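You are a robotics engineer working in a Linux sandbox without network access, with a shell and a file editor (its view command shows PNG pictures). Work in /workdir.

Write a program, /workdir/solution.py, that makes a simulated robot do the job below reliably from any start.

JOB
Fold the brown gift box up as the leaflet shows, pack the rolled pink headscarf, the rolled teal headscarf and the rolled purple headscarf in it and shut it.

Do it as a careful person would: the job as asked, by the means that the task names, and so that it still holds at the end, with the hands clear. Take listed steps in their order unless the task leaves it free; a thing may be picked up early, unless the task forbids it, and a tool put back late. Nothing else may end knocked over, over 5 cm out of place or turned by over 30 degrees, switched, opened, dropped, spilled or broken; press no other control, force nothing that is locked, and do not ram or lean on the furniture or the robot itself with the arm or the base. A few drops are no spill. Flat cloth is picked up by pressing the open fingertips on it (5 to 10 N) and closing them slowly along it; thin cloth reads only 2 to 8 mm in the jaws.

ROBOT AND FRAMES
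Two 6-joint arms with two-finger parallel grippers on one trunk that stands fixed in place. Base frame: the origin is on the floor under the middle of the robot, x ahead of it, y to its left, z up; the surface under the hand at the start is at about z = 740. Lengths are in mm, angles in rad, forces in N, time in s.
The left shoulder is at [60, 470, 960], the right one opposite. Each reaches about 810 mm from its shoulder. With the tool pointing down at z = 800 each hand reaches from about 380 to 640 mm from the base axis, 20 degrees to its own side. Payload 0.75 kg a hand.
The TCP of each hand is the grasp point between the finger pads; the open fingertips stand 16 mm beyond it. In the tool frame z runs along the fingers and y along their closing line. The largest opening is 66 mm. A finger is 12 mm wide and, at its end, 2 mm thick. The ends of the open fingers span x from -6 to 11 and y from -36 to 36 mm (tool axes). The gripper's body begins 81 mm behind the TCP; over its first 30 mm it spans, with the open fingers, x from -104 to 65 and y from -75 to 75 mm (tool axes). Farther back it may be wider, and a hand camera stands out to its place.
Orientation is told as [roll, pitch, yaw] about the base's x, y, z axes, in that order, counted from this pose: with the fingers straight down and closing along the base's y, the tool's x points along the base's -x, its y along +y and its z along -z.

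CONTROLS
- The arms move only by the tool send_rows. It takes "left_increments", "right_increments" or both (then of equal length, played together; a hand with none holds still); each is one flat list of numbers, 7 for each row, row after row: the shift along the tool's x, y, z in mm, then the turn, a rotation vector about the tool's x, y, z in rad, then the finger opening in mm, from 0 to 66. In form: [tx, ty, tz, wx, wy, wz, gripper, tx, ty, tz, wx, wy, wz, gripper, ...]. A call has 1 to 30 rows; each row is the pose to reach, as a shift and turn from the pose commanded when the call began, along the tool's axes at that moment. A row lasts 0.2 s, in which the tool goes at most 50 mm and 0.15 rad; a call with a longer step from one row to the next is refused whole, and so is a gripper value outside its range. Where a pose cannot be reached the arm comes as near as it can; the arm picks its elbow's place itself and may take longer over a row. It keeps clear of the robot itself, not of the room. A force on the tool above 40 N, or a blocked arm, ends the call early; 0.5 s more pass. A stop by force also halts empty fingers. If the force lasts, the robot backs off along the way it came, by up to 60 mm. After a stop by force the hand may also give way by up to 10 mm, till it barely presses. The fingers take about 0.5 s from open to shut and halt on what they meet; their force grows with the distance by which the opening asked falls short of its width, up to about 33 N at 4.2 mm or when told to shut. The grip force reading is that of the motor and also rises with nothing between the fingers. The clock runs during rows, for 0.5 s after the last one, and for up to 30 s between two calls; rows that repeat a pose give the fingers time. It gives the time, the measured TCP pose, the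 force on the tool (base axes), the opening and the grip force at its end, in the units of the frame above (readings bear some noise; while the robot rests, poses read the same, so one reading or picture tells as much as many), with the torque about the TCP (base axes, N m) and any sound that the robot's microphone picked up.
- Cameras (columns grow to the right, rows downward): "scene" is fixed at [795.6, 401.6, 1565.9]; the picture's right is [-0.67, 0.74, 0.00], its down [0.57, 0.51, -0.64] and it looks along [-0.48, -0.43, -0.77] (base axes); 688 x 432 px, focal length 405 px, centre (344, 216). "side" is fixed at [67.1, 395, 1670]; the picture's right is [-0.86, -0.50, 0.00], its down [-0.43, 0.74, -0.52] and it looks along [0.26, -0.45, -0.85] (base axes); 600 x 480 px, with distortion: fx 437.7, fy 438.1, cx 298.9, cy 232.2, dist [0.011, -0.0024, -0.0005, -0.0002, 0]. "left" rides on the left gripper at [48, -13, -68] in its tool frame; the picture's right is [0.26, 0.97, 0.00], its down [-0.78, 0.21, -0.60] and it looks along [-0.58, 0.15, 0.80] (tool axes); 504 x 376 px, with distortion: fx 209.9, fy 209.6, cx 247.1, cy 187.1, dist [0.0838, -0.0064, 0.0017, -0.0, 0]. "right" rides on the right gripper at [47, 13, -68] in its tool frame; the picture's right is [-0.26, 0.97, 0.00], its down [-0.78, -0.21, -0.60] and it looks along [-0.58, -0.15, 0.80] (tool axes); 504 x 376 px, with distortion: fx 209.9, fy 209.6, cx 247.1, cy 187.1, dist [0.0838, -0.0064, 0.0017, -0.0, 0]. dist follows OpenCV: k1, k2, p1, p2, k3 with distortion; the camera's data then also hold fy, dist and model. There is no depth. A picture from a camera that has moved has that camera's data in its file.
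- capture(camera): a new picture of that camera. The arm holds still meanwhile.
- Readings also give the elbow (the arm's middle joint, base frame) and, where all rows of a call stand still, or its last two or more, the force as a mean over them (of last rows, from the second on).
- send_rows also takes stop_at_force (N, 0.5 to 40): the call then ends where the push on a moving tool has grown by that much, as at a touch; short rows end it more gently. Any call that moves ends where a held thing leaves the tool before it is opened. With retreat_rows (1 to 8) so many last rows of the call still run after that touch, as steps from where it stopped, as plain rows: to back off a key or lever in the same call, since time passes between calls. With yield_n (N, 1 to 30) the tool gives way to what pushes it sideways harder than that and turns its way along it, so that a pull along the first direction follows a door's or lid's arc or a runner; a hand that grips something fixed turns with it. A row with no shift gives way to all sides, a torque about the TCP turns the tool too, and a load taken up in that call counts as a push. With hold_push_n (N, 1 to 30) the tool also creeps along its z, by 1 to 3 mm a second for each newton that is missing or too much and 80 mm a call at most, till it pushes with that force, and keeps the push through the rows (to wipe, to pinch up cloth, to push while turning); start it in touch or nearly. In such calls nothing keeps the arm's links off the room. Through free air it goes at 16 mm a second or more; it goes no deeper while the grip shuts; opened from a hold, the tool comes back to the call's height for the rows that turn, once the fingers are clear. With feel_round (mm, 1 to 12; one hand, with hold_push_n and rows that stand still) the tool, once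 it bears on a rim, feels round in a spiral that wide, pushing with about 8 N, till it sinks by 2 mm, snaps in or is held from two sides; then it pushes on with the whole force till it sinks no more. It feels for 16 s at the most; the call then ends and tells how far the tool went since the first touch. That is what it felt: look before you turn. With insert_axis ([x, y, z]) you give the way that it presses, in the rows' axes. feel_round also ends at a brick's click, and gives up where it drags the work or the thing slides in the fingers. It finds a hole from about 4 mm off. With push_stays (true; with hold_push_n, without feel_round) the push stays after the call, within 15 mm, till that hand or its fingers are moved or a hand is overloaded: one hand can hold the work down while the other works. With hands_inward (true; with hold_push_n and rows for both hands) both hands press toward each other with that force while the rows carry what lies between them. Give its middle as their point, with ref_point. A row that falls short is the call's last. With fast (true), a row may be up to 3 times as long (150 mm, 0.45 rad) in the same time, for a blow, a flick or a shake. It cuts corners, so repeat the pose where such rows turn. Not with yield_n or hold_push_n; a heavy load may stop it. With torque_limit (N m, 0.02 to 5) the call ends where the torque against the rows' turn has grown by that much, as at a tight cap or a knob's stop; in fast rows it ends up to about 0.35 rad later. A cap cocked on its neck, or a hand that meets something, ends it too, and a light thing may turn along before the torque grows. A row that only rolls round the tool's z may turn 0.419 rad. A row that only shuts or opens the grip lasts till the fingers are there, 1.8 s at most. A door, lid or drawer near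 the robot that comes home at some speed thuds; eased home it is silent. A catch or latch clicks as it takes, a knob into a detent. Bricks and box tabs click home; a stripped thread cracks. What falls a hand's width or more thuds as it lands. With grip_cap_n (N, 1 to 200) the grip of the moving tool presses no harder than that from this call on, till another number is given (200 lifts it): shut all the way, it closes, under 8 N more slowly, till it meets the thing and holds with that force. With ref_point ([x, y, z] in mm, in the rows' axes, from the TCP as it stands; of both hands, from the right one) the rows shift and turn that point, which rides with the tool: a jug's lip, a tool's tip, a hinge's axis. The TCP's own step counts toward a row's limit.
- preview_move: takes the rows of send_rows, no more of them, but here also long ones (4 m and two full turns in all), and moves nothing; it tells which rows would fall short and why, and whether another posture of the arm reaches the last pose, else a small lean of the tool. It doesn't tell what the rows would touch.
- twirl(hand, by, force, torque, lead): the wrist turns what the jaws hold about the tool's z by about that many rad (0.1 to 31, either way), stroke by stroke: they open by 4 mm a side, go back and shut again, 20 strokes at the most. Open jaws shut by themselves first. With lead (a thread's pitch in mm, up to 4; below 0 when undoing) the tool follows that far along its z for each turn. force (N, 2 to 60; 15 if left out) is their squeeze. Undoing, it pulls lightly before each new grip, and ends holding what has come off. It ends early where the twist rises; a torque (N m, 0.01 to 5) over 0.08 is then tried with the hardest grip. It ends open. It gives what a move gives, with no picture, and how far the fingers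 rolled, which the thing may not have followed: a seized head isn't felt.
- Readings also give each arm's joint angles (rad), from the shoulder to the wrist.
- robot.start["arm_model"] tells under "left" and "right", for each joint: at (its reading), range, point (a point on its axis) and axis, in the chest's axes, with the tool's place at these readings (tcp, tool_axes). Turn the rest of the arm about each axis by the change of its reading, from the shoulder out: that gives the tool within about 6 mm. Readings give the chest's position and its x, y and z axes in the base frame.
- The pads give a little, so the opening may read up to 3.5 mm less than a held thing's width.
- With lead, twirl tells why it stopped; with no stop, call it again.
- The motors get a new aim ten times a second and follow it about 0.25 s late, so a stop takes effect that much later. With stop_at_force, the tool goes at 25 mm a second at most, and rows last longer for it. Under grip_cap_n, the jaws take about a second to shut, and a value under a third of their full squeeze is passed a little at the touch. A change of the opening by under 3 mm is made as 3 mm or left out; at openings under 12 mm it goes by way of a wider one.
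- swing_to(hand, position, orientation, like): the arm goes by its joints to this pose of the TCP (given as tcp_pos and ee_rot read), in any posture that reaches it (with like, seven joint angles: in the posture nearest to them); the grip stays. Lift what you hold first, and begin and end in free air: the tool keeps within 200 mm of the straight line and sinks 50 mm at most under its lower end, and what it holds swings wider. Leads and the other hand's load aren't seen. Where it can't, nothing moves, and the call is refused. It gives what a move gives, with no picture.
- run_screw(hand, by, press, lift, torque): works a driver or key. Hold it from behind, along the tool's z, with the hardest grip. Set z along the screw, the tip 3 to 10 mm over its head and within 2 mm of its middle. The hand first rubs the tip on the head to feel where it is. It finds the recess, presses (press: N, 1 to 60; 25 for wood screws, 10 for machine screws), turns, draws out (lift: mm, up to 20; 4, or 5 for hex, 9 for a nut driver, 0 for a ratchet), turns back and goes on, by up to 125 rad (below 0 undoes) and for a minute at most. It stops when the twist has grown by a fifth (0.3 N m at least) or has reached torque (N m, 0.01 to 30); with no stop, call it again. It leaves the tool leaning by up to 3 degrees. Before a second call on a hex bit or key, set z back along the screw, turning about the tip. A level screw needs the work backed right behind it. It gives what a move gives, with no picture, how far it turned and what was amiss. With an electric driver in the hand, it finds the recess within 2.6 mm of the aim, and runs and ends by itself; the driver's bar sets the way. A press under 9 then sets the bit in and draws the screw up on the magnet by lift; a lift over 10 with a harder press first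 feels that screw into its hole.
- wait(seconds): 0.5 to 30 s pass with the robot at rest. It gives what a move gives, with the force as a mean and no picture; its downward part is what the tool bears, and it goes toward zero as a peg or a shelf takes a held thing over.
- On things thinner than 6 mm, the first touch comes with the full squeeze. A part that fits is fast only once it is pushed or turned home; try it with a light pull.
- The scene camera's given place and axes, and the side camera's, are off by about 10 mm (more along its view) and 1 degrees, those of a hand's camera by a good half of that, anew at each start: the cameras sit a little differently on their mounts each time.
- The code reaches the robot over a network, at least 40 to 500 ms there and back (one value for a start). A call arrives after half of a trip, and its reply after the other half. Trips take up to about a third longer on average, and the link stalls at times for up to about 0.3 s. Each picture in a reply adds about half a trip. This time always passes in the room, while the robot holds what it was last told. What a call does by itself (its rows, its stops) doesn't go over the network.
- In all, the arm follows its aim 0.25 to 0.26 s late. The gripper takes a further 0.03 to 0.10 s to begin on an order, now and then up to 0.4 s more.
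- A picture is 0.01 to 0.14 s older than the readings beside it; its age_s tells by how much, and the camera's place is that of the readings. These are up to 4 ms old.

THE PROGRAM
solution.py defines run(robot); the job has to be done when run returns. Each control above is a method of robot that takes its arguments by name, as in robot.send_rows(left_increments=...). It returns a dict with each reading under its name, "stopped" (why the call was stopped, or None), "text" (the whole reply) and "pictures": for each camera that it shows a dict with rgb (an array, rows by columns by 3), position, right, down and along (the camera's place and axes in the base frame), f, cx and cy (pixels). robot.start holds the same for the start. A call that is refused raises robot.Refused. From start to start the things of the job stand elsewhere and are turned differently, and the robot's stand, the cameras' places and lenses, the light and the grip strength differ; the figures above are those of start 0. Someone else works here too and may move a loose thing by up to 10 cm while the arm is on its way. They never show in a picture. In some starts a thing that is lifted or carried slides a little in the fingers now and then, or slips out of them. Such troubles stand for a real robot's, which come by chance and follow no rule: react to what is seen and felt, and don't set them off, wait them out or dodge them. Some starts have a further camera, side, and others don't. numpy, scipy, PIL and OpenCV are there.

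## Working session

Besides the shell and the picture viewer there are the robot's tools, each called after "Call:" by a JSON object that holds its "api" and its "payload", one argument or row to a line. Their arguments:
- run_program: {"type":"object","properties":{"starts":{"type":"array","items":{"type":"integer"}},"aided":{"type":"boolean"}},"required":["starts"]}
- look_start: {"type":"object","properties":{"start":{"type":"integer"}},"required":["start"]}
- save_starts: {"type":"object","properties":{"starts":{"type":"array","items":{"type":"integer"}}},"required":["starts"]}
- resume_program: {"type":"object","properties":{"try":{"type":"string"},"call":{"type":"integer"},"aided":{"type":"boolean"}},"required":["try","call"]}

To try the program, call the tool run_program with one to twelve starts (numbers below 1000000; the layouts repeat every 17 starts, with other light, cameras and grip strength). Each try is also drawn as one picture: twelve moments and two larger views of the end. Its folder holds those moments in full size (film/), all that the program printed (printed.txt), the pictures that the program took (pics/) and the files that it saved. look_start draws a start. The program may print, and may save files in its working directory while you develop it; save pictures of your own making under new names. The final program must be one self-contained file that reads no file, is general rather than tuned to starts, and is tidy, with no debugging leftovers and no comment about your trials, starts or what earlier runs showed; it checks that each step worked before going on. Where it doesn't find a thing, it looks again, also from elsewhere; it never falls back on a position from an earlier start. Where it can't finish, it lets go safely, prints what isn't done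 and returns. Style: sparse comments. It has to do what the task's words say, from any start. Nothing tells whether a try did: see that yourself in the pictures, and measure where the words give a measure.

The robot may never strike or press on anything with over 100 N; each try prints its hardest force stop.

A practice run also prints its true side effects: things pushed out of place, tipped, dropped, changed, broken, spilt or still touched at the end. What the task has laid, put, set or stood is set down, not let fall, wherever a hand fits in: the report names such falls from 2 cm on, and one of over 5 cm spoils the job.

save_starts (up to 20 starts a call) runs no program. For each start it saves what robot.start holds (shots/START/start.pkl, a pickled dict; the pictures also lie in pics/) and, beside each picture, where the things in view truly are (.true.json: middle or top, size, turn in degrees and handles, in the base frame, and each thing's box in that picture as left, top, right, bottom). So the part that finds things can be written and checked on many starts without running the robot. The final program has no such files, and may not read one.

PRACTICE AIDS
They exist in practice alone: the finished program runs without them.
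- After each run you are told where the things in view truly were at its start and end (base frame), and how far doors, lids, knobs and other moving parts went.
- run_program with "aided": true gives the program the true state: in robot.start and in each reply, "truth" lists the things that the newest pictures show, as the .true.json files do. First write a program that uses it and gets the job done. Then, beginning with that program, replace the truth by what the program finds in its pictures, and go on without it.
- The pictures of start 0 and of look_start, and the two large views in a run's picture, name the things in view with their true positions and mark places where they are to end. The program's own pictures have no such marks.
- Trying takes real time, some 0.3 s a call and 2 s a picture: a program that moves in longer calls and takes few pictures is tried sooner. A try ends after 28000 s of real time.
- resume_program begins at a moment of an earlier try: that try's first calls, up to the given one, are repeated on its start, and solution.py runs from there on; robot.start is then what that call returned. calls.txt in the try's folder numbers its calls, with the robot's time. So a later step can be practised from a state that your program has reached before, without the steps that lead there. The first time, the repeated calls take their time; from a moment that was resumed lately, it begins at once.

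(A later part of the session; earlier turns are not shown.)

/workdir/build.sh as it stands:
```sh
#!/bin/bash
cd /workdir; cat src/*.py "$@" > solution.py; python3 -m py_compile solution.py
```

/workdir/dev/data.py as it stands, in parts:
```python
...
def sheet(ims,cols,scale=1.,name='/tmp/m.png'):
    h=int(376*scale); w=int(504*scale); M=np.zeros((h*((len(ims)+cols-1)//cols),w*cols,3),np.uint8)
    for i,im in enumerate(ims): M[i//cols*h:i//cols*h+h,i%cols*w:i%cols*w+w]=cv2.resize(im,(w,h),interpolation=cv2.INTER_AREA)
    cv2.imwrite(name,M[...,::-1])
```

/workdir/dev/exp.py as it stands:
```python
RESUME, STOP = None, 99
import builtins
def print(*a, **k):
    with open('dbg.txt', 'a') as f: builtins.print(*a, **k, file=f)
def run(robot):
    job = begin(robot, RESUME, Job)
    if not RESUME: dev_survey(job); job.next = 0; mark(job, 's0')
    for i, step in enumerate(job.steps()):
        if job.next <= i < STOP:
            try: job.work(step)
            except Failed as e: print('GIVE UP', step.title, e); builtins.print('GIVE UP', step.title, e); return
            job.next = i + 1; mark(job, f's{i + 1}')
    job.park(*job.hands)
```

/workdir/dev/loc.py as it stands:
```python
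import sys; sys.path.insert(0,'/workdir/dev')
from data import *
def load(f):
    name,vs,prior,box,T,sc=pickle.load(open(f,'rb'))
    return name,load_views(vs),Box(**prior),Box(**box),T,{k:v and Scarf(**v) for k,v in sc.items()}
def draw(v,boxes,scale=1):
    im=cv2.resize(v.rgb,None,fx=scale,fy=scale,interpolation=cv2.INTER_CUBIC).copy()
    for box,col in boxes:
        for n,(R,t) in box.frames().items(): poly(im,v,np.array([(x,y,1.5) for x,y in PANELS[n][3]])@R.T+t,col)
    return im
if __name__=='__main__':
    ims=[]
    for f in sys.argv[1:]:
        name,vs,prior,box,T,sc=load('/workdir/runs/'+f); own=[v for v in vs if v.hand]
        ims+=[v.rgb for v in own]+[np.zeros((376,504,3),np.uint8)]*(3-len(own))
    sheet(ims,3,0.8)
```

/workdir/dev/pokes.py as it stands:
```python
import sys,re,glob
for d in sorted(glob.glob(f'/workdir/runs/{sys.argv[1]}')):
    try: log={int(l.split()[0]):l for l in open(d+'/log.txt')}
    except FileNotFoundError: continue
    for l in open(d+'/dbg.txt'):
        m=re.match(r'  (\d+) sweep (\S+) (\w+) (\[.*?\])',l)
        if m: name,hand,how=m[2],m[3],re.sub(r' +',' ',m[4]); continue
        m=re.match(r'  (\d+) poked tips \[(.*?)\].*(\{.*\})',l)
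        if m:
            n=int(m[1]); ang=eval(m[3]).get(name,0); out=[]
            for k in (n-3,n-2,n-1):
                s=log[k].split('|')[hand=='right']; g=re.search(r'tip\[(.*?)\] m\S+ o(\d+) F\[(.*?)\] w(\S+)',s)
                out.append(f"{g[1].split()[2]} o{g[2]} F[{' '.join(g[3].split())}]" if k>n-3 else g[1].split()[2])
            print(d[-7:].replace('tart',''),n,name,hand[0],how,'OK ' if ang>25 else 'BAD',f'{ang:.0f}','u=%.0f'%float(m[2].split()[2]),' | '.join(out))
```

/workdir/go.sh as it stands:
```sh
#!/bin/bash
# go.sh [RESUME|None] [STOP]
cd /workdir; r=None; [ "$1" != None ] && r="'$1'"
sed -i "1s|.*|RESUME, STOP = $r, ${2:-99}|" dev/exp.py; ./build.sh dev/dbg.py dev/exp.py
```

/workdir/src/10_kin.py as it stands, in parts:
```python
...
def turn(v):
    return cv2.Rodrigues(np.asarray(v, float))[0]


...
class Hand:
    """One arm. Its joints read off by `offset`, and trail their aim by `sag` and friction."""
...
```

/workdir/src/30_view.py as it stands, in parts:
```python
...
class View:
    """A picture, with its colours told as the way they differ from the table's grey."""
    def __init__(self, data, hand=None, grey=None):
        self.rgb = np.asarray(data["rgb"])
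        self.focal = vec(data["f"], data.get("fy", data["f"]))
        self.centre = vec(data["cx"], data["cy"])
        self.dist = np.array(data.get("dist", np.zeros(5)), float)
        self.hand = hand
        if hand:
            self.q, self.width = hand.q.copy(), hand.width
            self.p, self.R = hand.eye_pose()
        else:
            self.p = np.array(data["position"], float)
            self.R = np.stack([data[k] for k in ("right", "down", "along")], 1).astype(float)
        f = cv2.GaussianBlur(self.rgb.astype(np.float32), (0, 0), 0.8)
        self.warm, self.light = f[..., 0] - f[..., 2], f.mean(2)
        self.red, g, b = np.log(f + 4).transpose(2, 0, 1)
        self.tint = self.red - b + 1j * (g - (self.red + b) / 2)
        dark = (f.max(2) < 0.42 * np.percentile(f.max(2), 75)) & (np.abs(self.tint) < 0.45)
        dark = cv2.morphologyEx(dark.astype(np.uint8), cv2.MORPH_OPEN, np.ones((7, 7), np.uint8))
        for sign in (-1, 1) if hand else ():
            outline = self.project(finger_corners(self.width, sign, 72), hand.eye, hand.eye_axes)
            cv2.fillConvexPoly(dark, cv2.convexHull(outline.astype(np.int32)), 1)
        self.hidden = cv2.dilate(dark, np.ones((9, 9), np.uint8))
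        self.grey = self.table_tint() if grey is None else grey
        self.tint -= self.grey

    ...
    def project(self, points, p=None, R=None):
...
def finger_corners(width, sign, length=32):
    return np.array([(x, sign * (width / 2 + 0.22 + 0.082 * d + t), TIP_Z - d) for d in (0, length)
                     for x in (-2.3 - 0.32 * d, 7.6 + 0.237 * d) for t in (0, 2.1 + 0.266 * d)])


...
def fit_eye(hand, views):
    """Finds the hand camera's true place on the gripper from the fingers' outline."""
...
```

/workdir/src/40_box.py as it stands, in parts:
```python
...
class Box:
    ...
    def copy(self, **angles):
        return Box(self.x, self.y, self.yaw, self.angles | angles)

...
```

View /tmp/m.png

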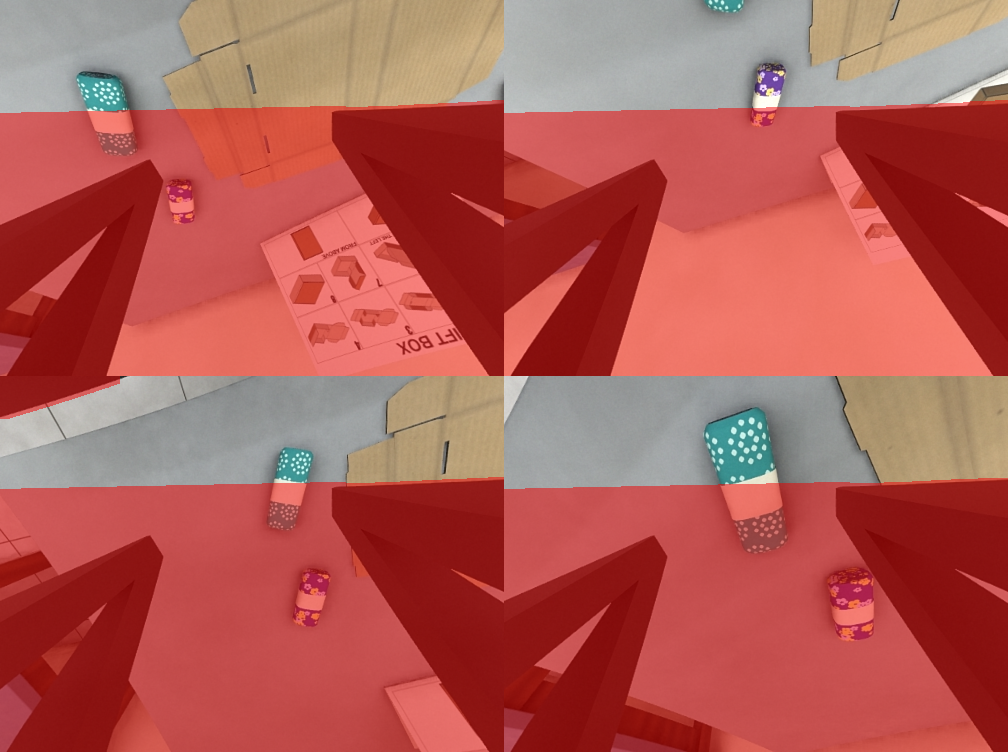

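```bash
cd /workdir; python3 - <<'E'
from dev.sub import *
sub('src/30_view.py',"""            outline = self.project(finger_corners(self.width, sign, 72), hand.eye, hand.eye_axes)
""","""            corners = np.vstack([finger_corners(self.width, sign, length) for length in range(32, 73, 4)])
            outline = self.project(corners[(corners - hand.eye) @ hand.eye_axes[:, 2] > 14], hand.eye, hand.eye_axes)
""")
E
./build.sh dev/dbg.py; cat > /tmp/t3.py <<'E'
import sys; sys.path.insert(0,'/workdir/dev')
from loc import *
start=pickle.load(open('/workdir/shots/0/start.pkl','rb'))
raw=pickle.load(open('/workdir/runs/059_start38/v.pkl','rb')); ims=[]
def mk(r,h): return View(dict(rgb=r['rgb'],f=r['focal'][0],fy=r['focal'][1],cx=r['centre'][0],cy=r['centre'][1],dist=r['dist']),h)
h=Hand('right',start); h.q=raw[0]['q']; fit_eye(h,[mk(r,h) for r in raw]); print(h.eye, 'nearest corner depth', min(((finger_corners(66,s,72)-h.eye)@h.eye_axes[:,2]).min() for s in (1,-1)))
v=mk(raw[3],h); im=v.rgb.copy(); im[v.hidden>0]=im[v.hidden>0]//2+(120,0,0); ims.append(im)
rng=np.random.default_rng(0); fr=[]
for k in range(300):
    g=Hand(('left','right')[k%2],start); g.eye=g.eye+rng.normal(size=3)*(5,3,7); g.eye_axes=turn(rng.normal(size=3)*.015)@g.eye_axes; g.width=rng.choice([66,44,36,0])
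    v=mk(dict(raw[3],rgb=np.full_like(raw[3]['rgb'],128)),g); fr.append((g.width,v.hidden.mean()))
fr=np.array(fr)
for w in (66,44,36,0): print(w,np.percentile(fr[fr[:,0]==w,1],[0,50,100])*100)
sheet(ims,1,1)
E
python3 /tmp/t3.py 2>&1 | grep -v Warn
```

```text
[ 36.9  11.5 -54.4] nearest corner depth -1.283819209378052
66 [25.1 31.7 36.7]
44 [24.7 36.  43.5]
36 [29.1 36.9 49.1]
0 [21.  33.5 52.3]
```

View /tmp/m.png

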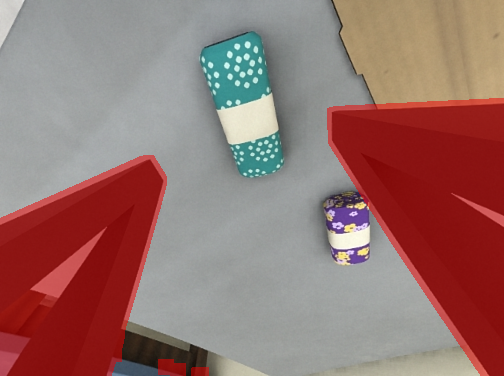

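```bash
cd /workdir; ./go.sh None
```

```text
(no output)
```

Call:
{"api": "run_program", "payload": {
  "starts": [44,47,49,50,51,52],
  "aided": true
}}

```text
start 44: the program ran to its end; ended at 2127 s after 1170 calls; force stops 0; side effects: none; picture: runs/060_start44/film.png
truly, at the start (base frame, mm): brown gift box middle [331.0, 49.0, 741.0], turned 14.0 degrees; rolled pink headscarf middle [363.0, 502.0, 752.0], turned 67.0 degrees; brown gift box inside top [330.0, 51.0, 743.0], turned 14.0 degrees; rolled teal headscarf middle [625.0, -135.0, 752.0], turned 173.0 degrees; rolled purple headscarf middle [479.0, -248.0, 752.0], turned 9.0 degrees; brown gift box right back ear middle [424.0, 171.0, 741.0], turned to 0.0 degrees (shut 90.0, open 0.0); brown gift box back wall middle [307.0, 142.0, 741.0], turned to -0.0 degrees (shut 90.0, open 0.0); brown gift box right lid wing middle [390.0, 260.0, 741.0], turned to 0.0 degrees (shut 90.0, open 0.0); brown gift box right side middle [448.0, 79.0, 741.0], turned to 0.0 degrees (shut 90.0, open 0.0); brown gift box lid middle [284.0, 230.0, 741.0], turned to -0.0 degrees (shut 90.0, open 0.0); brown gift box inner wall middle [368.0, -96.0, 741.0], turned to -0.0 degrees (shut 90.0, open 0.0); brown gift box wall top middle [361.0, -70.0, 741.0], turned to -0.0 degrees (shut 90.0, open 0.0); brown gift box front wall middle [354.0, -44.0, 741.0], turned to -0.0 degrees (shut 90.0, open 0.0); brown gift box left front ear middle [238.0, -75.0, 741.0], turned to -0.0 degrees (shut 90.0, open 0.0); brown gift box lid flap middle [263.0, 313.0, 741.0], turned to 0.0 degrees (shut 90.0, open 0.0); brown gift box left back ear middle [190.0, 111.0, 741.0], turned to 0.0 degrees (shut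 90.0, open 0.0)
truly, at the end (base frame, mm): brown gift box middle [395.0, -69.0, 741.0], turned -1.0 degrees; rolled pink headscarf middle [341.0, -60.0, 755.0], turned 178.0 degrees; brown gift box inside top [395.0, -67.0, 743.0], turned -1.0 degrees; rolled teal headscarf middle [448.0, -58.0, 755.0], turned -179.0 degrees; rolled purple headscarf middle [394.0, -70.0, 755.0], turned 178.0 degrees; brown gift box wall top middle [393.0, -138.0, 790.0], turned to 80.5 degrees (shut 90.0, open 0.0); brown gift box left front ear middle [326.0, -136.0, 766.0], turned to 89.6 degrees (shut 90.0, open 0.0); brown gift box front wall middle [393.0, -141.0, 766.0], turned to 89.5 degrees (shut 90.0, open 0.0); brown gift box inner wall middle [393.0, -134.0, 767.0], turned to 98.5 degrees (shut 90.0, open 0.0); brown gift box lid flap middle [393.0, -129.0, 767.0], turned to 86.0 degrees (shut 90.0, open 0.0); brown gift box right front ear middle [461.0, -139.0, 766.0], turned to 89.6 degrees (shut 90.0, open 0.0); brown gift box left side middle [298.0, -67.0, 766.0], turned to 89.4 degrees (shut 90.0, open 0.0); brown gift box left lid wing middle [303.0, -63.0, 770.0], turned to 90.9 degrees (shut 90.0, open 0.0); brown gift box lid middle [395.0, -62.0, 788.0], turned to 93.7 degrees (shut 90.0, open 0.0); brown gift box right lid wing middle [487.0, -66.0, 770.0], turned to 90.0 degrees (shut 90.0, open 0.0); brown gift box right side middle [491.0, -71.0, 766.0], turned to 89.4 degrees (shut 90.0, open 0.0)
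truly, parts that move: brown gift box right back ear turns from 90 (shut) to 0 (open) degrees: 0 at the start, -22.3 to 156.3 on the way, 89.6 at the end; brown gift box back wall turns from 90 (shut) to 0 (open) degrees: -0 at the start, -0.1 to 90.6 on the way, 87.4 at the end; brown gift box right lid wing turns from 90 (shut) to 0 (open) degrees: 0 at the start, 0 to 172 on the way, 90 at the end; brown gift box right side turns from 90 (shut) to 0 (open) degrees: 0 at the start, 0 to 145.1 on the way, 89.4 at the end; brown gift box lid turns from 90 (shut) to 0 (open) degrees: -0 at the start, -2.1 to 93.7 on the way, 93.7 at the end; brown gift box inner wall turns from 90 (shut) to 0 (open) degrees: -0 at the start, -0.9 to 110.8 on the way, 98.5 at the end; brown gift box wall top turns from 90 (shut) to 0 (open) degrees: -0 at the start, -0.1 to 98.7 on the way, 80.5 at the end; brown gift box front wall turns from 90 (shut) to 0 (open) degrees: -0 at the start, -0.1 to 90.8 on the way, 89.5 at the end

start 47: the program ran to its end; ended at 2565 s after 1203 calls; force stops 0; side effects: none; picture: runs/060_start47/film.png
truly, at the start (base frame, mm): brown gift box middle [267.0, -99.0, 741.0], turned -49.0 degrees; rolled pink headscarf middle [332.0, 211.0, 752.0], turned -49.0 degrees; brown gift box inside top [268.0, -98.0, 743.0], turned -49.0 degrees; rolled teal headscarf middle [485.0, -411.0, 752.0], turned 170.0 degrees; rolled purple headscarf middle [355.0, -387.0, 752.0], turned -119.0 degrees; brown gift box back wall middle [339.0, -37.0, 741.0], turned to -0.0 degrees (shut 90.0, open 0.0); brown gift box lid middle [408.0, 22.0, 741.0], turned to 0.0 degrees (shut 90.0, open 0.0); brown gift box left back ear middle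 [260.0, 54.0, 741.0], turned to 0.0 degrees (shut 90.0, open 0.0); brown gift box left lid wing middle [339.0, 108.0, 741.0], turned to 0.0 degrees (shut 90.0, open 0.0); brown gift box right back ear middle [417.0, -129.0, 741.0], turned to 0.0 degrees (shut 90.0, open 0.0); brown gift box right lid wing middle [482.0, -60.0, 741.0], turned to 0.0 degrees (shut 90.0, open 0.0); brown gift box lid flap middle [473.0, 78.0, 741.0], turned to 0.0 degrees (shut 90.0, open 0.0); brown gift box left side middle [188.0, -7.0, 741.0], turned to 0.0 degrees (shut 90.0, open 0.0); brown gift box right front ear middle [271.0, -254.0, 741.0], turned to -0.0 degrees (shut 90.0, open 0.0); brown gift box right side middle [345.0, -191.0, 741.0], turned to 0.0 degrees (shut 90.0, open 0.0); brown gift box front wall middle [194.0, -161.0, 741.0], turned to -0.0 degrees (shut 90.0, open 0.0)
truly, at the end (base frame, mm): brown gift box middle [394.0, -62.0, 741.0], turned -1.0 degrees; rolled pink headscarf middle [342.0, -58.0, 755.0], turned 179.0 degrees; brown gift box inside top [394.0, -60.0, 743.0], turned -1.0 degrees; rolled teal headscarf middle [449.0, -54.0, 755.0], turned 179.0 degrees; rolled purple headscarf middle [395.0, -58.0, 755.0], turned -2.0 degrees; brown gift box wall top middle [393.0, -130.0, 790.0], turned to 79.9 degrees (shut 90.0, open 0.0); brown gift box front wall middle [393.0, -134.0, 766.0], turned to 89.5 degrees (shut 90.0, open 0.0); brown gift box inner wall middle [393.0, -126.0, 767.0], turned to 99.2 degrees (shut 90.0, open 0.0); brown gift box lid flap middle [393.0, -122.0, 765.0], turned to 85.1 degrees (shut 90.0, open 0.0); brown gift box right front ear middle [461.0, -131.0, 766.0], turned to 89.6 degrees (shut 90.0, open 0.0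); brown gift box left side middle [297.0, -60.0, 766.0], turned to 89.6 degrees (shut 90.0, open 0.0); brown gift box left lid wing middle [303.0, -56.0, 769.0], turned to 91.6 degrees (shut 90.0, open 0.0); brown gift box lid middle [394.0, -55.0, 787.0], turned to 94.6 degrees (shut 90.0, open 0.0); brown gift box right lid wing middle [486.0, -58.0, 769.0], turned to 92.0 degrees (shut 90.0, open 0.0); brown gift box right side middle [491.0, -63.0, 766.0], turned to 89.6 degrees (shut 90.0, open 0.0); brown gift box left back ear middle [326.0, 8.0, 766.0], turned to 89.4 degrees (shut 90.0, open 0.0)
truly, parts that move: brown gift box back wall turns from 90 (shut) to 0 (open) degrees: -0 at the start, -0.1 to 90.6 on the way, 87.5 at the end; brown gift box lid turns from 90 (shut) to 0 (open) degrees: 0 at the start, -1.1 to 94.6 on the way, 94.6 at the end; brown gift box left back ear turns from 90 (shut) to 0 (open) degrees: 0 at the start, -28.2 to 155.1 on the way, 89.4 at the end; brown gift box left lid wing turns from 90 (shut) to 0 (open) degrees: 0 at the start, 0 to 172 on the way, 91.6 at the end; brown gift box right back ear turns from 90 (shut) to 0 (open) degrees: 0 at the start, -37.7 to 152.5 on the way, 89.4 at the end; brown gift box right lid wing turns from 90 (shut) to 0 (open) degrees: 0 at the start, 0 to 172 on the way, 92 at the end; brown gift box lid flap turns from 90 (shut) to 0 (open) degrees: 0 at the start, 0 to 109 on the way, 85.1 at the end; brown gift box left side turns from 90 (shut) to 0 (open) degrees: 0 at the start, 0 to 147 on the way, 89.6 at the end

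start 49: the program ran to its end; ended at 2265 s after 1151 calls; force stops 0; side effects: none; picture: runs/060_start49/film.png
truly, at the start (base frame, mm): brown gift box middle [388.0, -32.0, 741.0], turned -6.0 degrees; rolled pink headscarf middle [487.0, 393.0, 752.0], turned -19.0 degrees; brown gift box inside top [388.0, -31.0, 743.0], turned -6.0 degrees; rolled teal headscarf middle [522.0, -273.0, 752.0], turned -21.0 degrees; rolled purple headscarf middle [415.0, -415.0, 752.0], turned -151.0 degrees; brown gift box inner wall middle [373.0, -182.0, 741.0], turned to 0.0 degrees (shut 90.0, open 0.0); brown gift box wall top middle [375.0, -155.0, 741.0], turned to -0.0 degrees (shut 90.0, open 0.0); brown gift box front wall middle [378.0, -128.0, 741.0], turned to -0.0 degrees (shut 90.0, open 0.0); brown gift box left back ear middle [277.0, 74.0, 741.0], turned to 0.0 degrees (shut 90.0, open 0.0); brown gift box left side middle [268.0, -20.0, 741.0], turned to 0.0 degrees (shut 90.0, open 0.0); brown gift box left lid wing middle [297.0, 167.0, 741.0], turned to 0.0 degrees (shut 90.0, open 0.0); brown gift box left front ear middle [258.0, -117.0, 741.0], turned to -0.0 degrees (shut 90.0, open 0.0); brown gift box back wall middle [397.0, 63.0, 741.0], turned to -0.0 degrees (shut 90.0, open 0.0); brown gift box right front ear middle [498.0, -141.0, 741.0], turned to -0.0 degrees (shut 90.0, open 0.0); brown gift box lid middle [406.0, 153.0, 741.0], turned to 0.0 degrees (shut 90.0, open 0.0); brown gift box right side middle [508.0, -44.0, 741.0], turned to 0.0 degrees (shut 90.0, open 0.0)
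truly, at the end (base frame, mm): brown gift box middle [391.0, -80.0, 741.0], turned -3.0 degrees; rolled pink headscarf middle [338.0, -68.0, 755.0], turned -4.0 degrees; brown gift box inside top [391.0, -78.0, 743.0], turned -3.0 degrees; rolled teal headscarf middle [445.0, -75.0, 755.0], turned -3.0 degrees; rolled purple headscarf middle [392.0, -73.0, 755.0], turned -3.0 degrees; brown gift box wall top middle [387.0, -148.0, 790.0], turned to 80.0 degrees (shut 90.0, open 0.0); brown gift box left front ear middle [319.0, -144.0, 766.0], turned to 89.6 degrees (shut 90.0, open 0.0); brown gift box front wall middle [386.0, -151.0, 766.0], turned to 89.5 degrees (shut 90.0, open 0.0); brown gift box inner wall middle [387.0, -144.0, 767.0], turned to 99.1 degrees (shut 90.0, open 0.0); brown gift box lid flap middle [387.0, -140.0, 763.0], turned to 84.4 degrees (shut 90.0, open 0.0); brown gift box right front ear middle [454.0, -152.0, 766.0], turned to 89.6 degrees (shut 90.0, open 0.0); brown gift box left side middle [294.0, -74.0, 766.0], turned to 89.7 degrees (shut 90.0, open 0.0); brown gift box left lid wing middle [299.0, -69.0, 768.0], turned to 90.2 degrees (shut 90.0, open 0.0); brown gift box lid middle [391.0, -72.0, 786.0], turned to 95.3 degrees (shut 90.0, open 0.0); brown gift box right side middle [487.0, -85.0, 766.0], turned to 89.7 degrees (shut 90.0, open 0.0); brown gift box right lid wing middle [483.0, -80.0, 768.0], turned to 90.8 degrees (shut 90.0, open 0.0)
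truly, parts that move: brown gift box inner wall turns from 90 (shut) to 0 (open) degrees: 0 at the start, -1.2 to 111.7 on the way, 99.1 at the end; brown gift box wall top turns from 90 (shut) to 0 (open) degrees: -0 at the start, -0.1 to 99 on the way, 80 at the end; brown gift box front wall turns from 90 (shut) to 0 (open) degrees: -0 at the start, -0.1 to 91.5 on the way, 89.5 at the end; brown gift box left back ear turns from 90 (shut) to 0 (open) degrees: 0 at the start, -36.2 to 153 on the way, 89.5 at the end; brown gift box left side turns from 90 (shut) to 0 (open) degrees: 0 at the start, 0 to 149 on the way, 89.7 at the end; brown gift box left lid wing turns from 90 (shut) to 0 (open) degrees: 0 at the start, 0 to 172 on the way, 90.2 at the end; brown gift box left front ear turns from 90 (shut) to 0 (open) degrees: -0 at the start, -36.2 to 155.3 on the way, 89.6 at the end; brown gift box back wall turns from 90 (shut) to 0 (open) degrees: -0 at the start, -0.1 to 90.6 on the way, 87.6 at the end

start 50: the program ran to its end; ended at 2580 s after 1400 calls; force stops 1, the hardest at 40 N; side effects: none; picture: runs/060_start50/film.png
truly, at the start (base frame, mm): brown gift box middle [422.0, -76.0, 741.0], turned -13.0 degrees; rolled pink headscarf middle [343.0, 285.0, 752.0], turned 63.0 degrees; brown gift box inside top [423.0, -74.0, 743.0], turned -13.0 degrees; rolled teal headscarf middle [344.0, -321.0, 752.0], turned 107.0 degrees; rolled purple headscarf middle [413.0, -450.0, 752.0], turned -77.0 degrees; brown gift box left back ear middle [326.0, 43.0, 741.0], turned to 0.0 degrees (shut 90.0, open 0.0); brown gift box left side middle [305.0, -50.0, 741.0], turned to 0.0 degrees (shut 90.0, open 0.0); brown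 gift box back wall middle [443.0, 18.0, 741.0], turned to -0.0 degrees (shut 90.0, open 0.0); brown gift box inner wall middle [390.0, -222.0, 741.0], turned to -0.0 degrees (shut 90.0, open 0.0); brown gift box left lid wing middle [356.0, 133.0, 741.0], turned to 0.0 degrees (shut 90.0, open 0.0); brown gift box wall top middle [396.0, -196.0, 741.0], turned to -0.0 degrees (shut 90.0, open 0.0); brown gift box lid middle [463.0, 106.0, 741.0], turned to -0.0 degrees (shut 90.0, open 0.0); brown gift box front wall middle [402.0, -169.0, 741.0], turned to -0.0 degrees (shut 90.0, open 0.0); brown gift box right front ear middle [519.0, -197.0, 741.0], turned to -0.0 degrees (shut 90.0, open 0.0); brown gift box left front ear middle [284.0, -145.0, 741.0], turned to -0.0 degrees (shut 90.0, open 0.0); brown gift box right back ear middle [561.0, -9.0, 741.0], turned to 0.0 degrees (shut 90.0, open 0.0)
truly, at the end (base frame, mm): brown gift box middle [388.0, -75.0, 741.0], turned -2.0 degrees; rolled pink headscarf middle [332.0, -63.0, 755.0], turned 173.0 degrees; brown gift box inside top [388.0, -73.0, 743.0], turned -2.0 degrees; rolled teal headscarf middle [442.0, -70.0, 755.0], turned 178.0 degrees; rolled purple headscarf middle [388.0, -70.0, 755.0], turned -1.0 degrees; brown gift box wall top middle [387.0, -143.0, 790.0], turned to 79.5 degrees (shut 90.0, open 0.0); brown gift box left front ear middle [319.0, -142.0, 766.0], turned to 89.6 degrees (shut 90.0, open 0.0); brown gift box front wall middle [386.0, -147.0, 766.0], turned to 89.5 degrees (shut 90.0, open 0.0); brown gift box inner wall middle [387.0, -140.0, 767.0], turned to 99.5 degrees (shut 90.0, open 0.0); brown gift box lid flap middle [387.0, -135.0, 768.0], turned to 86.2 degrees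 (shut 90.0, open 0.0); brown gift box right front ear middle [454.0, -145.0, 766.0], turned to 89.6 degrees (shut 90.0, open 0.0); brown gift box left side middle [292.0, -72.0, 766.0], turned to 89.3 degrees (shut 90.0, open 0.0); brown gift box left lid wing middle [297.0, -68.0, 770.0], turned to 90.9 degrees (shut 90.0, open 0.0); brown gift box lid middle [389.0, -68.0, 788.0], turned to 93.5 degrees (shut 90.0, open 0.0); brown gift box right lid wing middle [480.0, -73.0, 770.0], turned to 90.4 degrees (shut 90.0, open 0.0); brown gift box right side middle [485.0, -77.0, 766.0], turned to 89.3 degrees (shut 90.0, open 0.0)
truly, parts that move: brown gift box left back ear turns from 90 (shut) to 0 (open) degrees: 0 at the start, -27.9 to 153.1 on the way, 89.5 at the end; brown gift box left side turns from 90 (shut) to 0 (open) degrees: 0 at the start, 0 to 146.6 on the way, 89.3 at the end; brown gift box back wall turns from 90 (shut) to 0 (open) degrees: -0 at the start, -0.1 to 90.6 on the way, 87.4 at the end; brown gift box inner wall turns from 90 (shut) to 0 (open) degrees: -0 at the start, -1.4 to 110.7 on the way, 99.5 at the end; brown gift box left lid wing turns from 90 (shut) to 0 (open) degrees: 0 at the start, 0 to 172 on the way, 90.9 at the end; brown gift box wall top turns from 90 (shut) to 0 (open) degrees: -0 at the start, -0.1 to 98.3 on the way, 79.5 at the end; brown gift box lid turns from 90 (shut) to 0 (open) degrees: -0 at the start, -1.3 to 93.5 on the way, 93.5 at the end; brown gift box front wall turns from 90 (shut) to 0 (open) degrees: -0 at the start, -0 to 92.8 on the way, 89.5 at the end

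start 51: the program ran to its end; ended at 2643 s after 1300 calls; force stops 0; side effects: none; picture: runs/060_start51/film.png
truly, at the start (base frame, mm): brown gift box middle [334.0, -100.0, 741.0], turned -28.0 degrees; rolled pink headscarf middle [261.0, 216.0, 752.0], turned -75.0 degrees; brown gift box inside top [335.0, -98.0, 743.0], turned -28.0 degrees; rolled teal headscarf middle [259.0, -351.0, 752.0], turned -34.0 degrees; rolled purple headscarf middle [251.0, -489.0, 752.0], turned -32.0 degrees; brown gift box left side middle [228.0, -42.0, 741.0], turned to 0.0 degrees (shut 90.0, open 0.0); brown gift box left back ear middle [274.0, 41.0, 741.0], turned to 0.0 degrees (shut 90.0, open 0.0); brown gift box back wall middle [380.0, -16.0, 741.0], turned to -0.0 degrees (shut 90.0, open 0.0); brown gift box left front ear middle [182.0, -128.0, 741.0], turned to -0.0 degrees (shut 90.0, open 0.0); brown gift box front wall middle [289.0, -184.0, 741.0], turned to -0.0 degrees (shut 90.0, open 0.0); brown gift box wall top middle [276.0, -208.0, 741.0], turned to -0.0 degrees (shut 90.0, open 0.0); brown gift box left lid wing middle [328.0, 119.0, 741.0], turned to 0.0 degrees (shut 90.0, open 0.0); brown gift box inner wall middle [263.0, -232.0, 741.0], turned to -0.0 degrees (shut 90.0, open 0.0); brown gift box lid middle [423.0, 64.0, 741.0], turned to -0.0 degrees (shut 90.0, open 0.0); brown gift box right side middle [441.0, -157.0, 741.0], turned to 0.0 degrees (shut 90.0, open 0.0); brown gift box right back ear middle [486.0, -73.0, 741.0], turned to 0.0 degrees (shut 90.0, open 0.0)
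truly, at the end (base frame, mm): brown gift box middle [393.0, -68.0, 741.0], turned -1.0 degrees; rolled pink headscarf middle [339.0, -60.0, 755.0], turned 178.0 degrees; brown gift box inside top [393.0, -66.0, 743.0], turned -1.0 degrees; rolled teal headscarf middle [446.0, -59.0, 755.0], turned 180.0 degrees; rolled purple headscarf middle [393.0, -61.0, 755.0], turned 180.0 degrees; brown gift box wall top middle [392.0, -136.0, 790.0], turned to 79.8 degrees (shut 90.0, open 0.0); brown gift box left front ear middle [324.0, -135.0, 766.0], turned to 89.6 degrees (shut 90.0, open 0.0); brown gift box front wall middle [392.0, -140.0, 766.0], turned to 89.5 degrees (shut 90.0, open 0.0); brown gift box inner wall middle [392.0, -133.0, 767.0], turned to 99.3 degrees (shut 90.0, open 0.0); brown gift box lid flap middle [392.0, -128.0, 765.0], turned to 85.1 degrees (shut 90.0, open 0.0); brown gift box right front ear middle [459.0, -138.0, 766.0], turned to 89.6 degrees (shut 90.0, open 0.0); brown gift box left side middle [296.0, -66.0, 766.0], turned to 89.6 degrees (shut 90.0, open 0.0); brown gift box left lid wing middle [301.0, -61.0, 769.0], turned to 90.8 degrees (shut 90.0, open 0.0); brown gift box lid middle [393.0, -61.0, 787.0], turned to 94.6 degrees (shut 90.0, open 0.0); brown gift box left back ear middle [325.0, 2.0, 766.0], turned to 89.4 degrees (shut 90.0, open 0.0); brown gift box right lid wing middle [485.0, -65.0, 769.0], turned to 92.0 degrees (shut 90.0, open 0.0)
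truly, parts that move: brown gift box left side turns from 90 (shut) to 0 (open) degrees: 0 at the start, 0 to 147.4 on the way, 89.6 at the end; brown gift box left back ear turns from 90 (shut) to 0 (open) degrees: 0 at the start, -29.2 to 152.4 on the way, 89.4 at the end; brown gift box back wall turns from 90 (shut) to 0 (open) degrees: -0 at the start, -0.1 to 90.6 on the way, 87.5 at the end; brown gift box left front ear turns from 90 (shut) to 0 (open) degrees: -0 at the start, -29.2 to 155.5 on the way, 89.6 at the end; brown gift box front wall turns from 90 (shut) to 0 (open) degrees: -0 at the start, -0 to 91.6 on the way, 89.5 at the end; brown gift box wall top turns from 90 (shut) to 0 (open) degrees: -0 at the start, -0.1 to 102.3 on the way, 79.8 at the end; brown gift box left lid wing turns from 90 (shut) to 0 (open) degrees: 0 at the start, 0 to 172 on the way, 90.8 at the end; brown gift box inner wall turns from 90 (shut) to 0 (open) degrees: -0 at the start, -1.1 to 109.9 on the way, 99.3 at the end

start 52: the program ran to its end; ended at 2035 s after 1108 calls; force stops 0; side effects: none; picture: runs/060_start52/film.png
truly, at the start (base frame, mm): brown gift box middle [429.0, -18.0, 741.0], turned 26.0 degrees; rolled pink headscarf middle [577.0, 264.0, 752.0], turned -117.0 degrees; brown gift box inside top [429.0, -17.0, 743.0], turned 26.0 degrees; rolled teal headscarf middle [471.0, -277.0, 752.0], turned -117.0 degrees; rolled purple headscarf middle [470.0, -380.0, 752.0], turned -72.0 degrees; brown gift box back wall middle [388.0, 68.0, 741.0], turned to -0.0 degrees (shut 90.0, open 0.0); brown gift box lid middle [348.0, 149.0, 741.0], turned to -0.0 degrees (shut 90.0, open 0.0); brown gift box left lid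 wing middle [248.0, 104.0, 741.0], turned to 0.0 degrees (shut 90.0, open 0.0); brown gift box left back ear middle [280.0, 15.0, 741.0], turned to 0.0 degrees (shut 90.0, open 0.0); brown gift box lid flap middle [311.0, 227.0, 741.0], turned to 0.0 degrees (shut 90.0, open 0.0); brown gift box right lid wing middle [446.0, 200.0, 741.0], turned to 0.0 degrees (shut 90.0, open 0.0); brown gift box right back ear middle [496.0, 120.0, 741.0], turned to 0.0 degrees (shut 90.0, open 0.0); brown gift box left side middle [321.0, -71.0, 741.0], turned to 0.0 degrees (shut 90.0, open 0.0); brown gift box right side middle [538.0, 35.0, 741.0], turned to 0.0 degrees (shut 90.0, open 0.0); brown gift box left front ear middle [364.0, -158.0, 741.0], turned to -0.0 degrees (shut 90.0, open 0.0); brown gift box front wall middle [471.0, -104.0, 741.0], turned to -0.0 degrees (shut 90.0, open 0.0)
truly, at the end (base frame, mm): brown gift box middle [388.0, -118.0, 741.0], turned -1.0 degrees; rolled pink headscarf middle [337.0, -105.0, 755.0], turned 179.0 degrees; brown gift box inside top [388.0, -116.0, 743.0], turned -1.0 degrees; rolled teal headscarf middle [447.0, -110.0, 755.0], turned 178.0 degrees; rolled purple headscarf middle [391.0, -115.0, 755.0], turned -2.0 degrees; brown gift box wall top middle [387.0, -186.0, 790.0], turned to 81.7 degrees (shut 90.0, open 0.0); brown gift box left front ear middle [320.0, -185.0, 766.0], turned to 89.6 degrees (shut 90.0, open 0.0); brown gift box front wall middle [387.0, -189.0, 766.0], turned to 89.5 degrees (shut 90.0, open 0.0); brown gift box inner wall middle [387.0, -183.0, 767.0], turned to 98.3 degrees (shut 90.0, open 0.0); brown gift box lid flap middle [387.0, -178.0, 763.0], turned to 83.3 degrees (shut 90.0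, open 0.0); brown gift box right front ear middle [454.0, -187.0, 766.0], turned to 89.6 degrees (shut 90.0, open 0.0); brown gift box left side middle [292.0, -116.0, 766.0], turned to 89.7 degrees (shut 90.0, open 0.0); brown gift box left lid wing middle [297.0, -111.0, 768.0], turned to 90.9 degrees (shut 90.0, open 0.0); brown gift box lid middle [389.0, -111.0, 786.0], turned to 95.3 degrees (shut 90.0, open 0.0); brown gift box right lid wing middle [481.0, -114.0, 768.0], turned to 89.5 degrees (shut 90.0, open 0.0); brown gift box right side middle [485.0, -120.0, 766.0], turned to 89.7 degrees (shut 90.0, open 0.0)
truly, parts that move: brown gift box back wall turns from 90 (shut) to 0 (open) degrees: -0 at the start, -0.1 to 90.6 on the way, 87.5 at the end; brown gift box lid turns from 90 (shut) to 0 (open) degrees: -0 at the start, -2.6 to 95.3 on the way, 95.3 at the end; brown gift box left lid wing turns from 90 (shut) to 0 (open) degrees: 0 at the start, 0 to 172 on the way, 90.9 at the end; brown gift box left back ear turns from 90 (shut) to 0 (open) degrees: 0 at the start, -37.3 to 154.7 on the way, 89.4 at the end; brown gift box lid flap turns from 90 (shut) to 0 (open) degrees: 0 at the start, 0 to 110.8 on the way, 83.3 at the end; brown gift box right lid wing turns from 90 (shut) to 0 (open) degrees: 0 at the start, 0 to 171.7 on the way, 89.5 at the end; brown gift box right back ear turns from 90 (shut) to 0 (open) degrees: 0 at the start, -15.6 to 152.4 on the way, 89.4 at the end; brown gift box left side turns from 90 (shut) to 0 (open) degrees: 0 at the start, 0 to 149 on the way, 89.7 at the end
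```

```bash
cd /workdir; cp -r src backup/src_060; python3 dev/rep.py '060*' | sed -E 's/\{[^}]*\}//g; s/ [0-9]+:(fe|be)[+-]=[78][0-9]//g' | cut -c1-620
```

```text
== 060_start44
gauge [ 0.5 -0.7  0.3] pi [ 0.5  2.1 17.9] te [-2.2 -0.6  2.2] pu [-2.7 -2.6  2.6] leaf [597.1 231.7] -5
 |s0 92:side+=17 122:side+=79 |s1 > 176:base(mv -6,10,2) 199:side-=23 232:side-=81 |s2(mv -7,3,-0) |s3 |s4 > 337:base |s5 |s6 438:top11 468:top52 |s7 > 499:base 521:front28(sh 0.47)(ERR [-3.3, -1.3, -0.5]) 599:front88 |s8 624:wing+=9 650:wing+=91 |s9 > 681:base 703:wing-=8
  folding in the near wing: the wing- stayed flat
 720:wing-=7 742:wing-=18 770:wing-=59 811:wing-=96 |s10 831:flap11(mv -6,-2,-2) 857:flap53 |s11 891:back22,lid-3 915:back37,lid2 |s12 962:base |s13 ~977
  packing the teal headscarf: the headscarf is not in the fingers
 996:base 1056:base |s14 1101:base |s15 1127:back91,lid62 1147:back87,lid86 1167:back87,lid89 |s16
== 060_start47
gauge [-2.6 -2.3 -0.9] pi [5.4 0.1 1.6] te [-2.3 -0.9  0.3] pu [-0.7  0.2  4.3] leaf [629.7 -54. ] 4
 |s0 89:side+=16 118:side+=83 |s1 > 179:base(mv -18,-8,-7) > 209:base 231:side-=27 262:side-=82 |s2 > 294:base |s3(mv -6,0,-1) |s4 > 397:base |s5 |s6 > 505:base 525:top8
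  creasing the wall top: the top stayed flat
 540:top8(mv -2,7,-1) 560:top25 584:top53 |s7 confirm 589 0.02 [ 0. -2.  0.] > 618:base 636:front27(sh 0.52) ~674 ~678 ~679 717:front89 |s8 742:wing+=12 770:wing+=93 |s9 > 800:base 821:wing-=8
  folding in the near wing: the wing- stayed flat
 838:wing-=9 878:wing-=97 |s10 899:flap30 924:flap49 |s11 955:back20,lid0 979:back38,lid2 |s12 1020:base |s13
  packing the teal headscarf: the teal headscarf has moved
 1045:base 1088:base |s14 1133:base |s15 1159:back91,lid63 1181:back87,lid91 1200:back87,lid89 |s16
== 060_start49
gauge [-1.2  4.7  0.8] pi [-4.5  1.8 -0.7] te [2.2 0.3 4.4] pu [ 4.7 -1.2  2.5] leaf [665.3 -44. ] -2
 |s0 94:side+=13 126:side+=77 |s1 150:side-=16 182:side-=81 |s2 > 213:base(mv -8,3,-0) |s3(mv -6,-2,-2) |s4 |s5 > 356:base |s6 > 426:base(mv 6,-1,2) 444:top8
  creasing the wall top: the top stayed flat
 460:top9(mv -1,8,-0) 493:top53 |s7 > 524:base
  rolling the front wall in: the purple headscarf has moved
 548:front0 570:front26(sh 0.54) ~618 ~620 660:front89 |s8 685:wing+=19 711:wing+=93 |s9 > 742:base 767:wing-=24 798:wing-=96 |s10 821:flap36 849:flap51 |s11 910:back19,lid0 934:back38,lid2 |s12 982:base |s13 1028:base |s14 1078:base |s15 1104:back91,lid63 1129:back87,lid90(sh 0.52) 1148:back87,lid90 |s16
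== 060_start50
gauge [ 1.3 -6.7 -0.1] pi [ 4.3 -0.3 -1.3] te [-3.   0.2 -1.8] pu [-7.4  1.5  3.3] leaf [673.9 -61.3] -8
 |s0 90:side+=0
  raising the far side: the side+ stayed flat
 105:side+=0(mv -4,6,-0) 127:side+=15 155:side+=77 |s1 178:side-=28 208:side-=80 |s2 > 264:base > 292:base(mv -8,2,-1) |s3 ~348 |s4 |s5 |s6 > 479:base 502:top0
  creasing the wall top: the top stayed flat
 519:top0(mv -6,7,-0) 540:top0
  creasing the wall top: the top stayed flat
 557:top4 578:top23 607:top52 |s7 > 637:base 686:front28 ~732 ~735 ~739
  TROUBLE 754 ['stops so far: 1, the hardest at 40 N', 'stopped in row 2 (left hand): the force on the tool passed its limit at 40 N (the readings are
  rolling the front wall in: stopped in row 2 (left hand): the force on the tool passed its limit at 40 N (the readings are from after the sto
 774:front89 |s8 797:wing+=8
  folding in the far wing: the wing+ stayed flat
 810:wing+=9 846:wing+=92 |s9 > 884:base 908:wing-=15 937:wing-=50 975:wing-=96 |s10 999:flap6
  creasing the flap: the flap stayed flat
 1013:flap5 1035:flap40 1060:flap51 |s11 1093:back18,lid0 1117:back31,lid9(mv -1,-8,2) |s12 1162:base 1203:base |s13 1248:base |s14 ~1265
  packing the purple headscarf: the headscarf is not in the fingers
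 1284:base 1326:base |s15 1354:back91,lid62 1376:back87,lid89 1397:back87,lid89 |s16
== 060_start51
gauge [7.1 5.6 0. ] pi [-0.9 -9.1 -2.9] te [ 0.6 -2.7  1.5] pu [ 2.  -2.5  4.6] leaf [646.1  66.3] -11
 |s0 92:side+=20 122:side+=81 |s1 > 180:base(mv -10,-6,-4) 200:side-=30 230:side-=83 |s2 > 263:base |s3 |s4 |s5 > 408:base |s6 > 474:base 497:top8
  creasing the wall top: the top stayed flat
 513:top9(mv -3,6,-1) 549:top56 |s7 > 582:base 629:front25 ~673 ~678 710:front89 |s8 731:wing+=10 759:wing+=93 |s9 > 792:base(sh 0.54) 814:wing-=14 847:wing-=96 |s10 870:flap28 894:flap50 |s11 924:back20,lid0 948:back39,lid3 |s12 997:base 1038:base 1087:base 1133:base |s13 1181:base |s14 1227:base |s15 1254:back91,lid63 1278:back87,lid92(sh 0.54) 1297:back87,lid89 |s16
== 060_start52
gauge [ 0.3 -3.4 -0.3] pi [-0.8 -0.1  0.2] te [ 0.5 -1.3 -4.3] pu [-4.7  1.7  0.8] leaf [658.4 -21. ] -15
 |s0 91:side+=14 123:side+=78 |s1 148:side-=21 179:side-=81 |s2 > 213:base(mv 4,-2,3) ~228 |s3 |s4 |s5 |s6 412:top9 442:top52 |s7 > 476:base 496:front26 ~542 578:front88 |s8 625:wing+=13 651:wing+=91 |s9 > 682:base 704:wing-=21 735:wing-=97 |s10 757:flap29 782:flap51 |s11 810:back18,lid0 834:back33,lid7 |s12 877:base |s13 921:base |s14 963:base |s15 991:back90,lid62 1017:back90,lid73 1037:back49,lid43(mv 1,-31,1) confirm 1040 0.03 [-8.  -2.   0.7] 1062:back90,lid64 1085:back87,lid91(sh 0.53) 1105:back87,lid89(mv 1,-6,-1) |s16
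```

```bash
cd /workdir; python3 dev/pokes.py '060*' | grep -E "BAD| top " | cut -c1-150;  python3 dev/pokes.py '060*' | grep -c OK
```

```text
s44 431 top r [-30. -15. -1. 40. 20. 40.] OK  36 u=32 747.2 | 743.9 o43 F[2.1 -11.9 3.8] | 783.5 o40 F[3.1 -9.8 4.9]
s44 696 wing- r [-18. -28. 1. 66. 12. 12.] BAD 25 u=36 748.8 | 745.9 o64 F[-13.7 -1.7 4.9] | 762.2 o73 F[-11.8 2.1 -2.8]
s44 824 flap l [30. 0. 1. 40. 20. 12.] BAD 8 u=-4 746. | 743. o36 F[-1.8 14.2 5.7] | 773. o20 F[0.1 0.1 -1.8]
s47 518 top r [-30. -28. -1. 40. 20. 40.] OK  29 u=40 748.4 | 745.2 o37 F[-2.6 -14.9 3.3] | 780.3 o40 F[-1.3 -13.1 4.4]
s47 553 top r [-30. -28. -1. 40. 20. 40.] OK  55 u=24 747.8 | 745.5 o36 F[-2. -14.2 3.6] | 782.6 o27 F[1.8 -4.4 -0.3]
s49 437 top r [-30. -28. -1. 40. 20. 40.] OK  30 u=38 748.2 | 745.3 o33 F[-2.2 -15.2 5.2] | 780.2 o34 F[0.1 -13. 2.6]
s50 83 side+ r [30. 15. 1. 66. 12. 12.] BAD 0 u=-15 747. | 744.5 o58 F[12. -3.4 -0.1] | 757. o11 F[3.7 2.1 -2.6]
s50 495 top r [-30. -15. -1. 40. 20. 40.] BAD 2 u=17 748.8 | 744.4 o44 F[-0.1 -15.3 4.4] | 778.5 o23 F[-0.4 -6.8 -2.6]
s50 533 top r [-30. -15. -1. 40. 20. 40.] BAD 5 u=17 747.7 | 744.5 o46 F[-0.1 -15.1 5.1] | 778.7 o30 F[3.2 -1.7 -1.1]
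s50 571 top r [-30. -15. -1. 40. 20. 40.] OK  52 u=19 746.9 | 744.4 o45 F[-2.2 -17.1 7.9] | 776.4 o31 F[2.7 -3.9 -1.8]
s50 992 flap l [30. 0. 1. 40. 20. 12.] BAD 0 u=-4 746.9 | 742.7 o40 F[-2.5 15.1 5.1] | 773.3 o21 F[-0.8 1.3 -1.9]
s51 490 top r [-30. -28. -1. 40. 20. 40.] OK  30 u=39 747.2 | 745. o39 F[-4.4 -15.6 3.1] | 780.7 o39 F[-0.5 -12.4 5.4]
s52 405 top r [-30. -15. -1. 40. 20. 40.] OK  34 u=36 748.2 | 743.6 o43 F[-2.7 -16.2 2.2] | 781.5 o42 F[1.4 -10.2 4.5]
36
```

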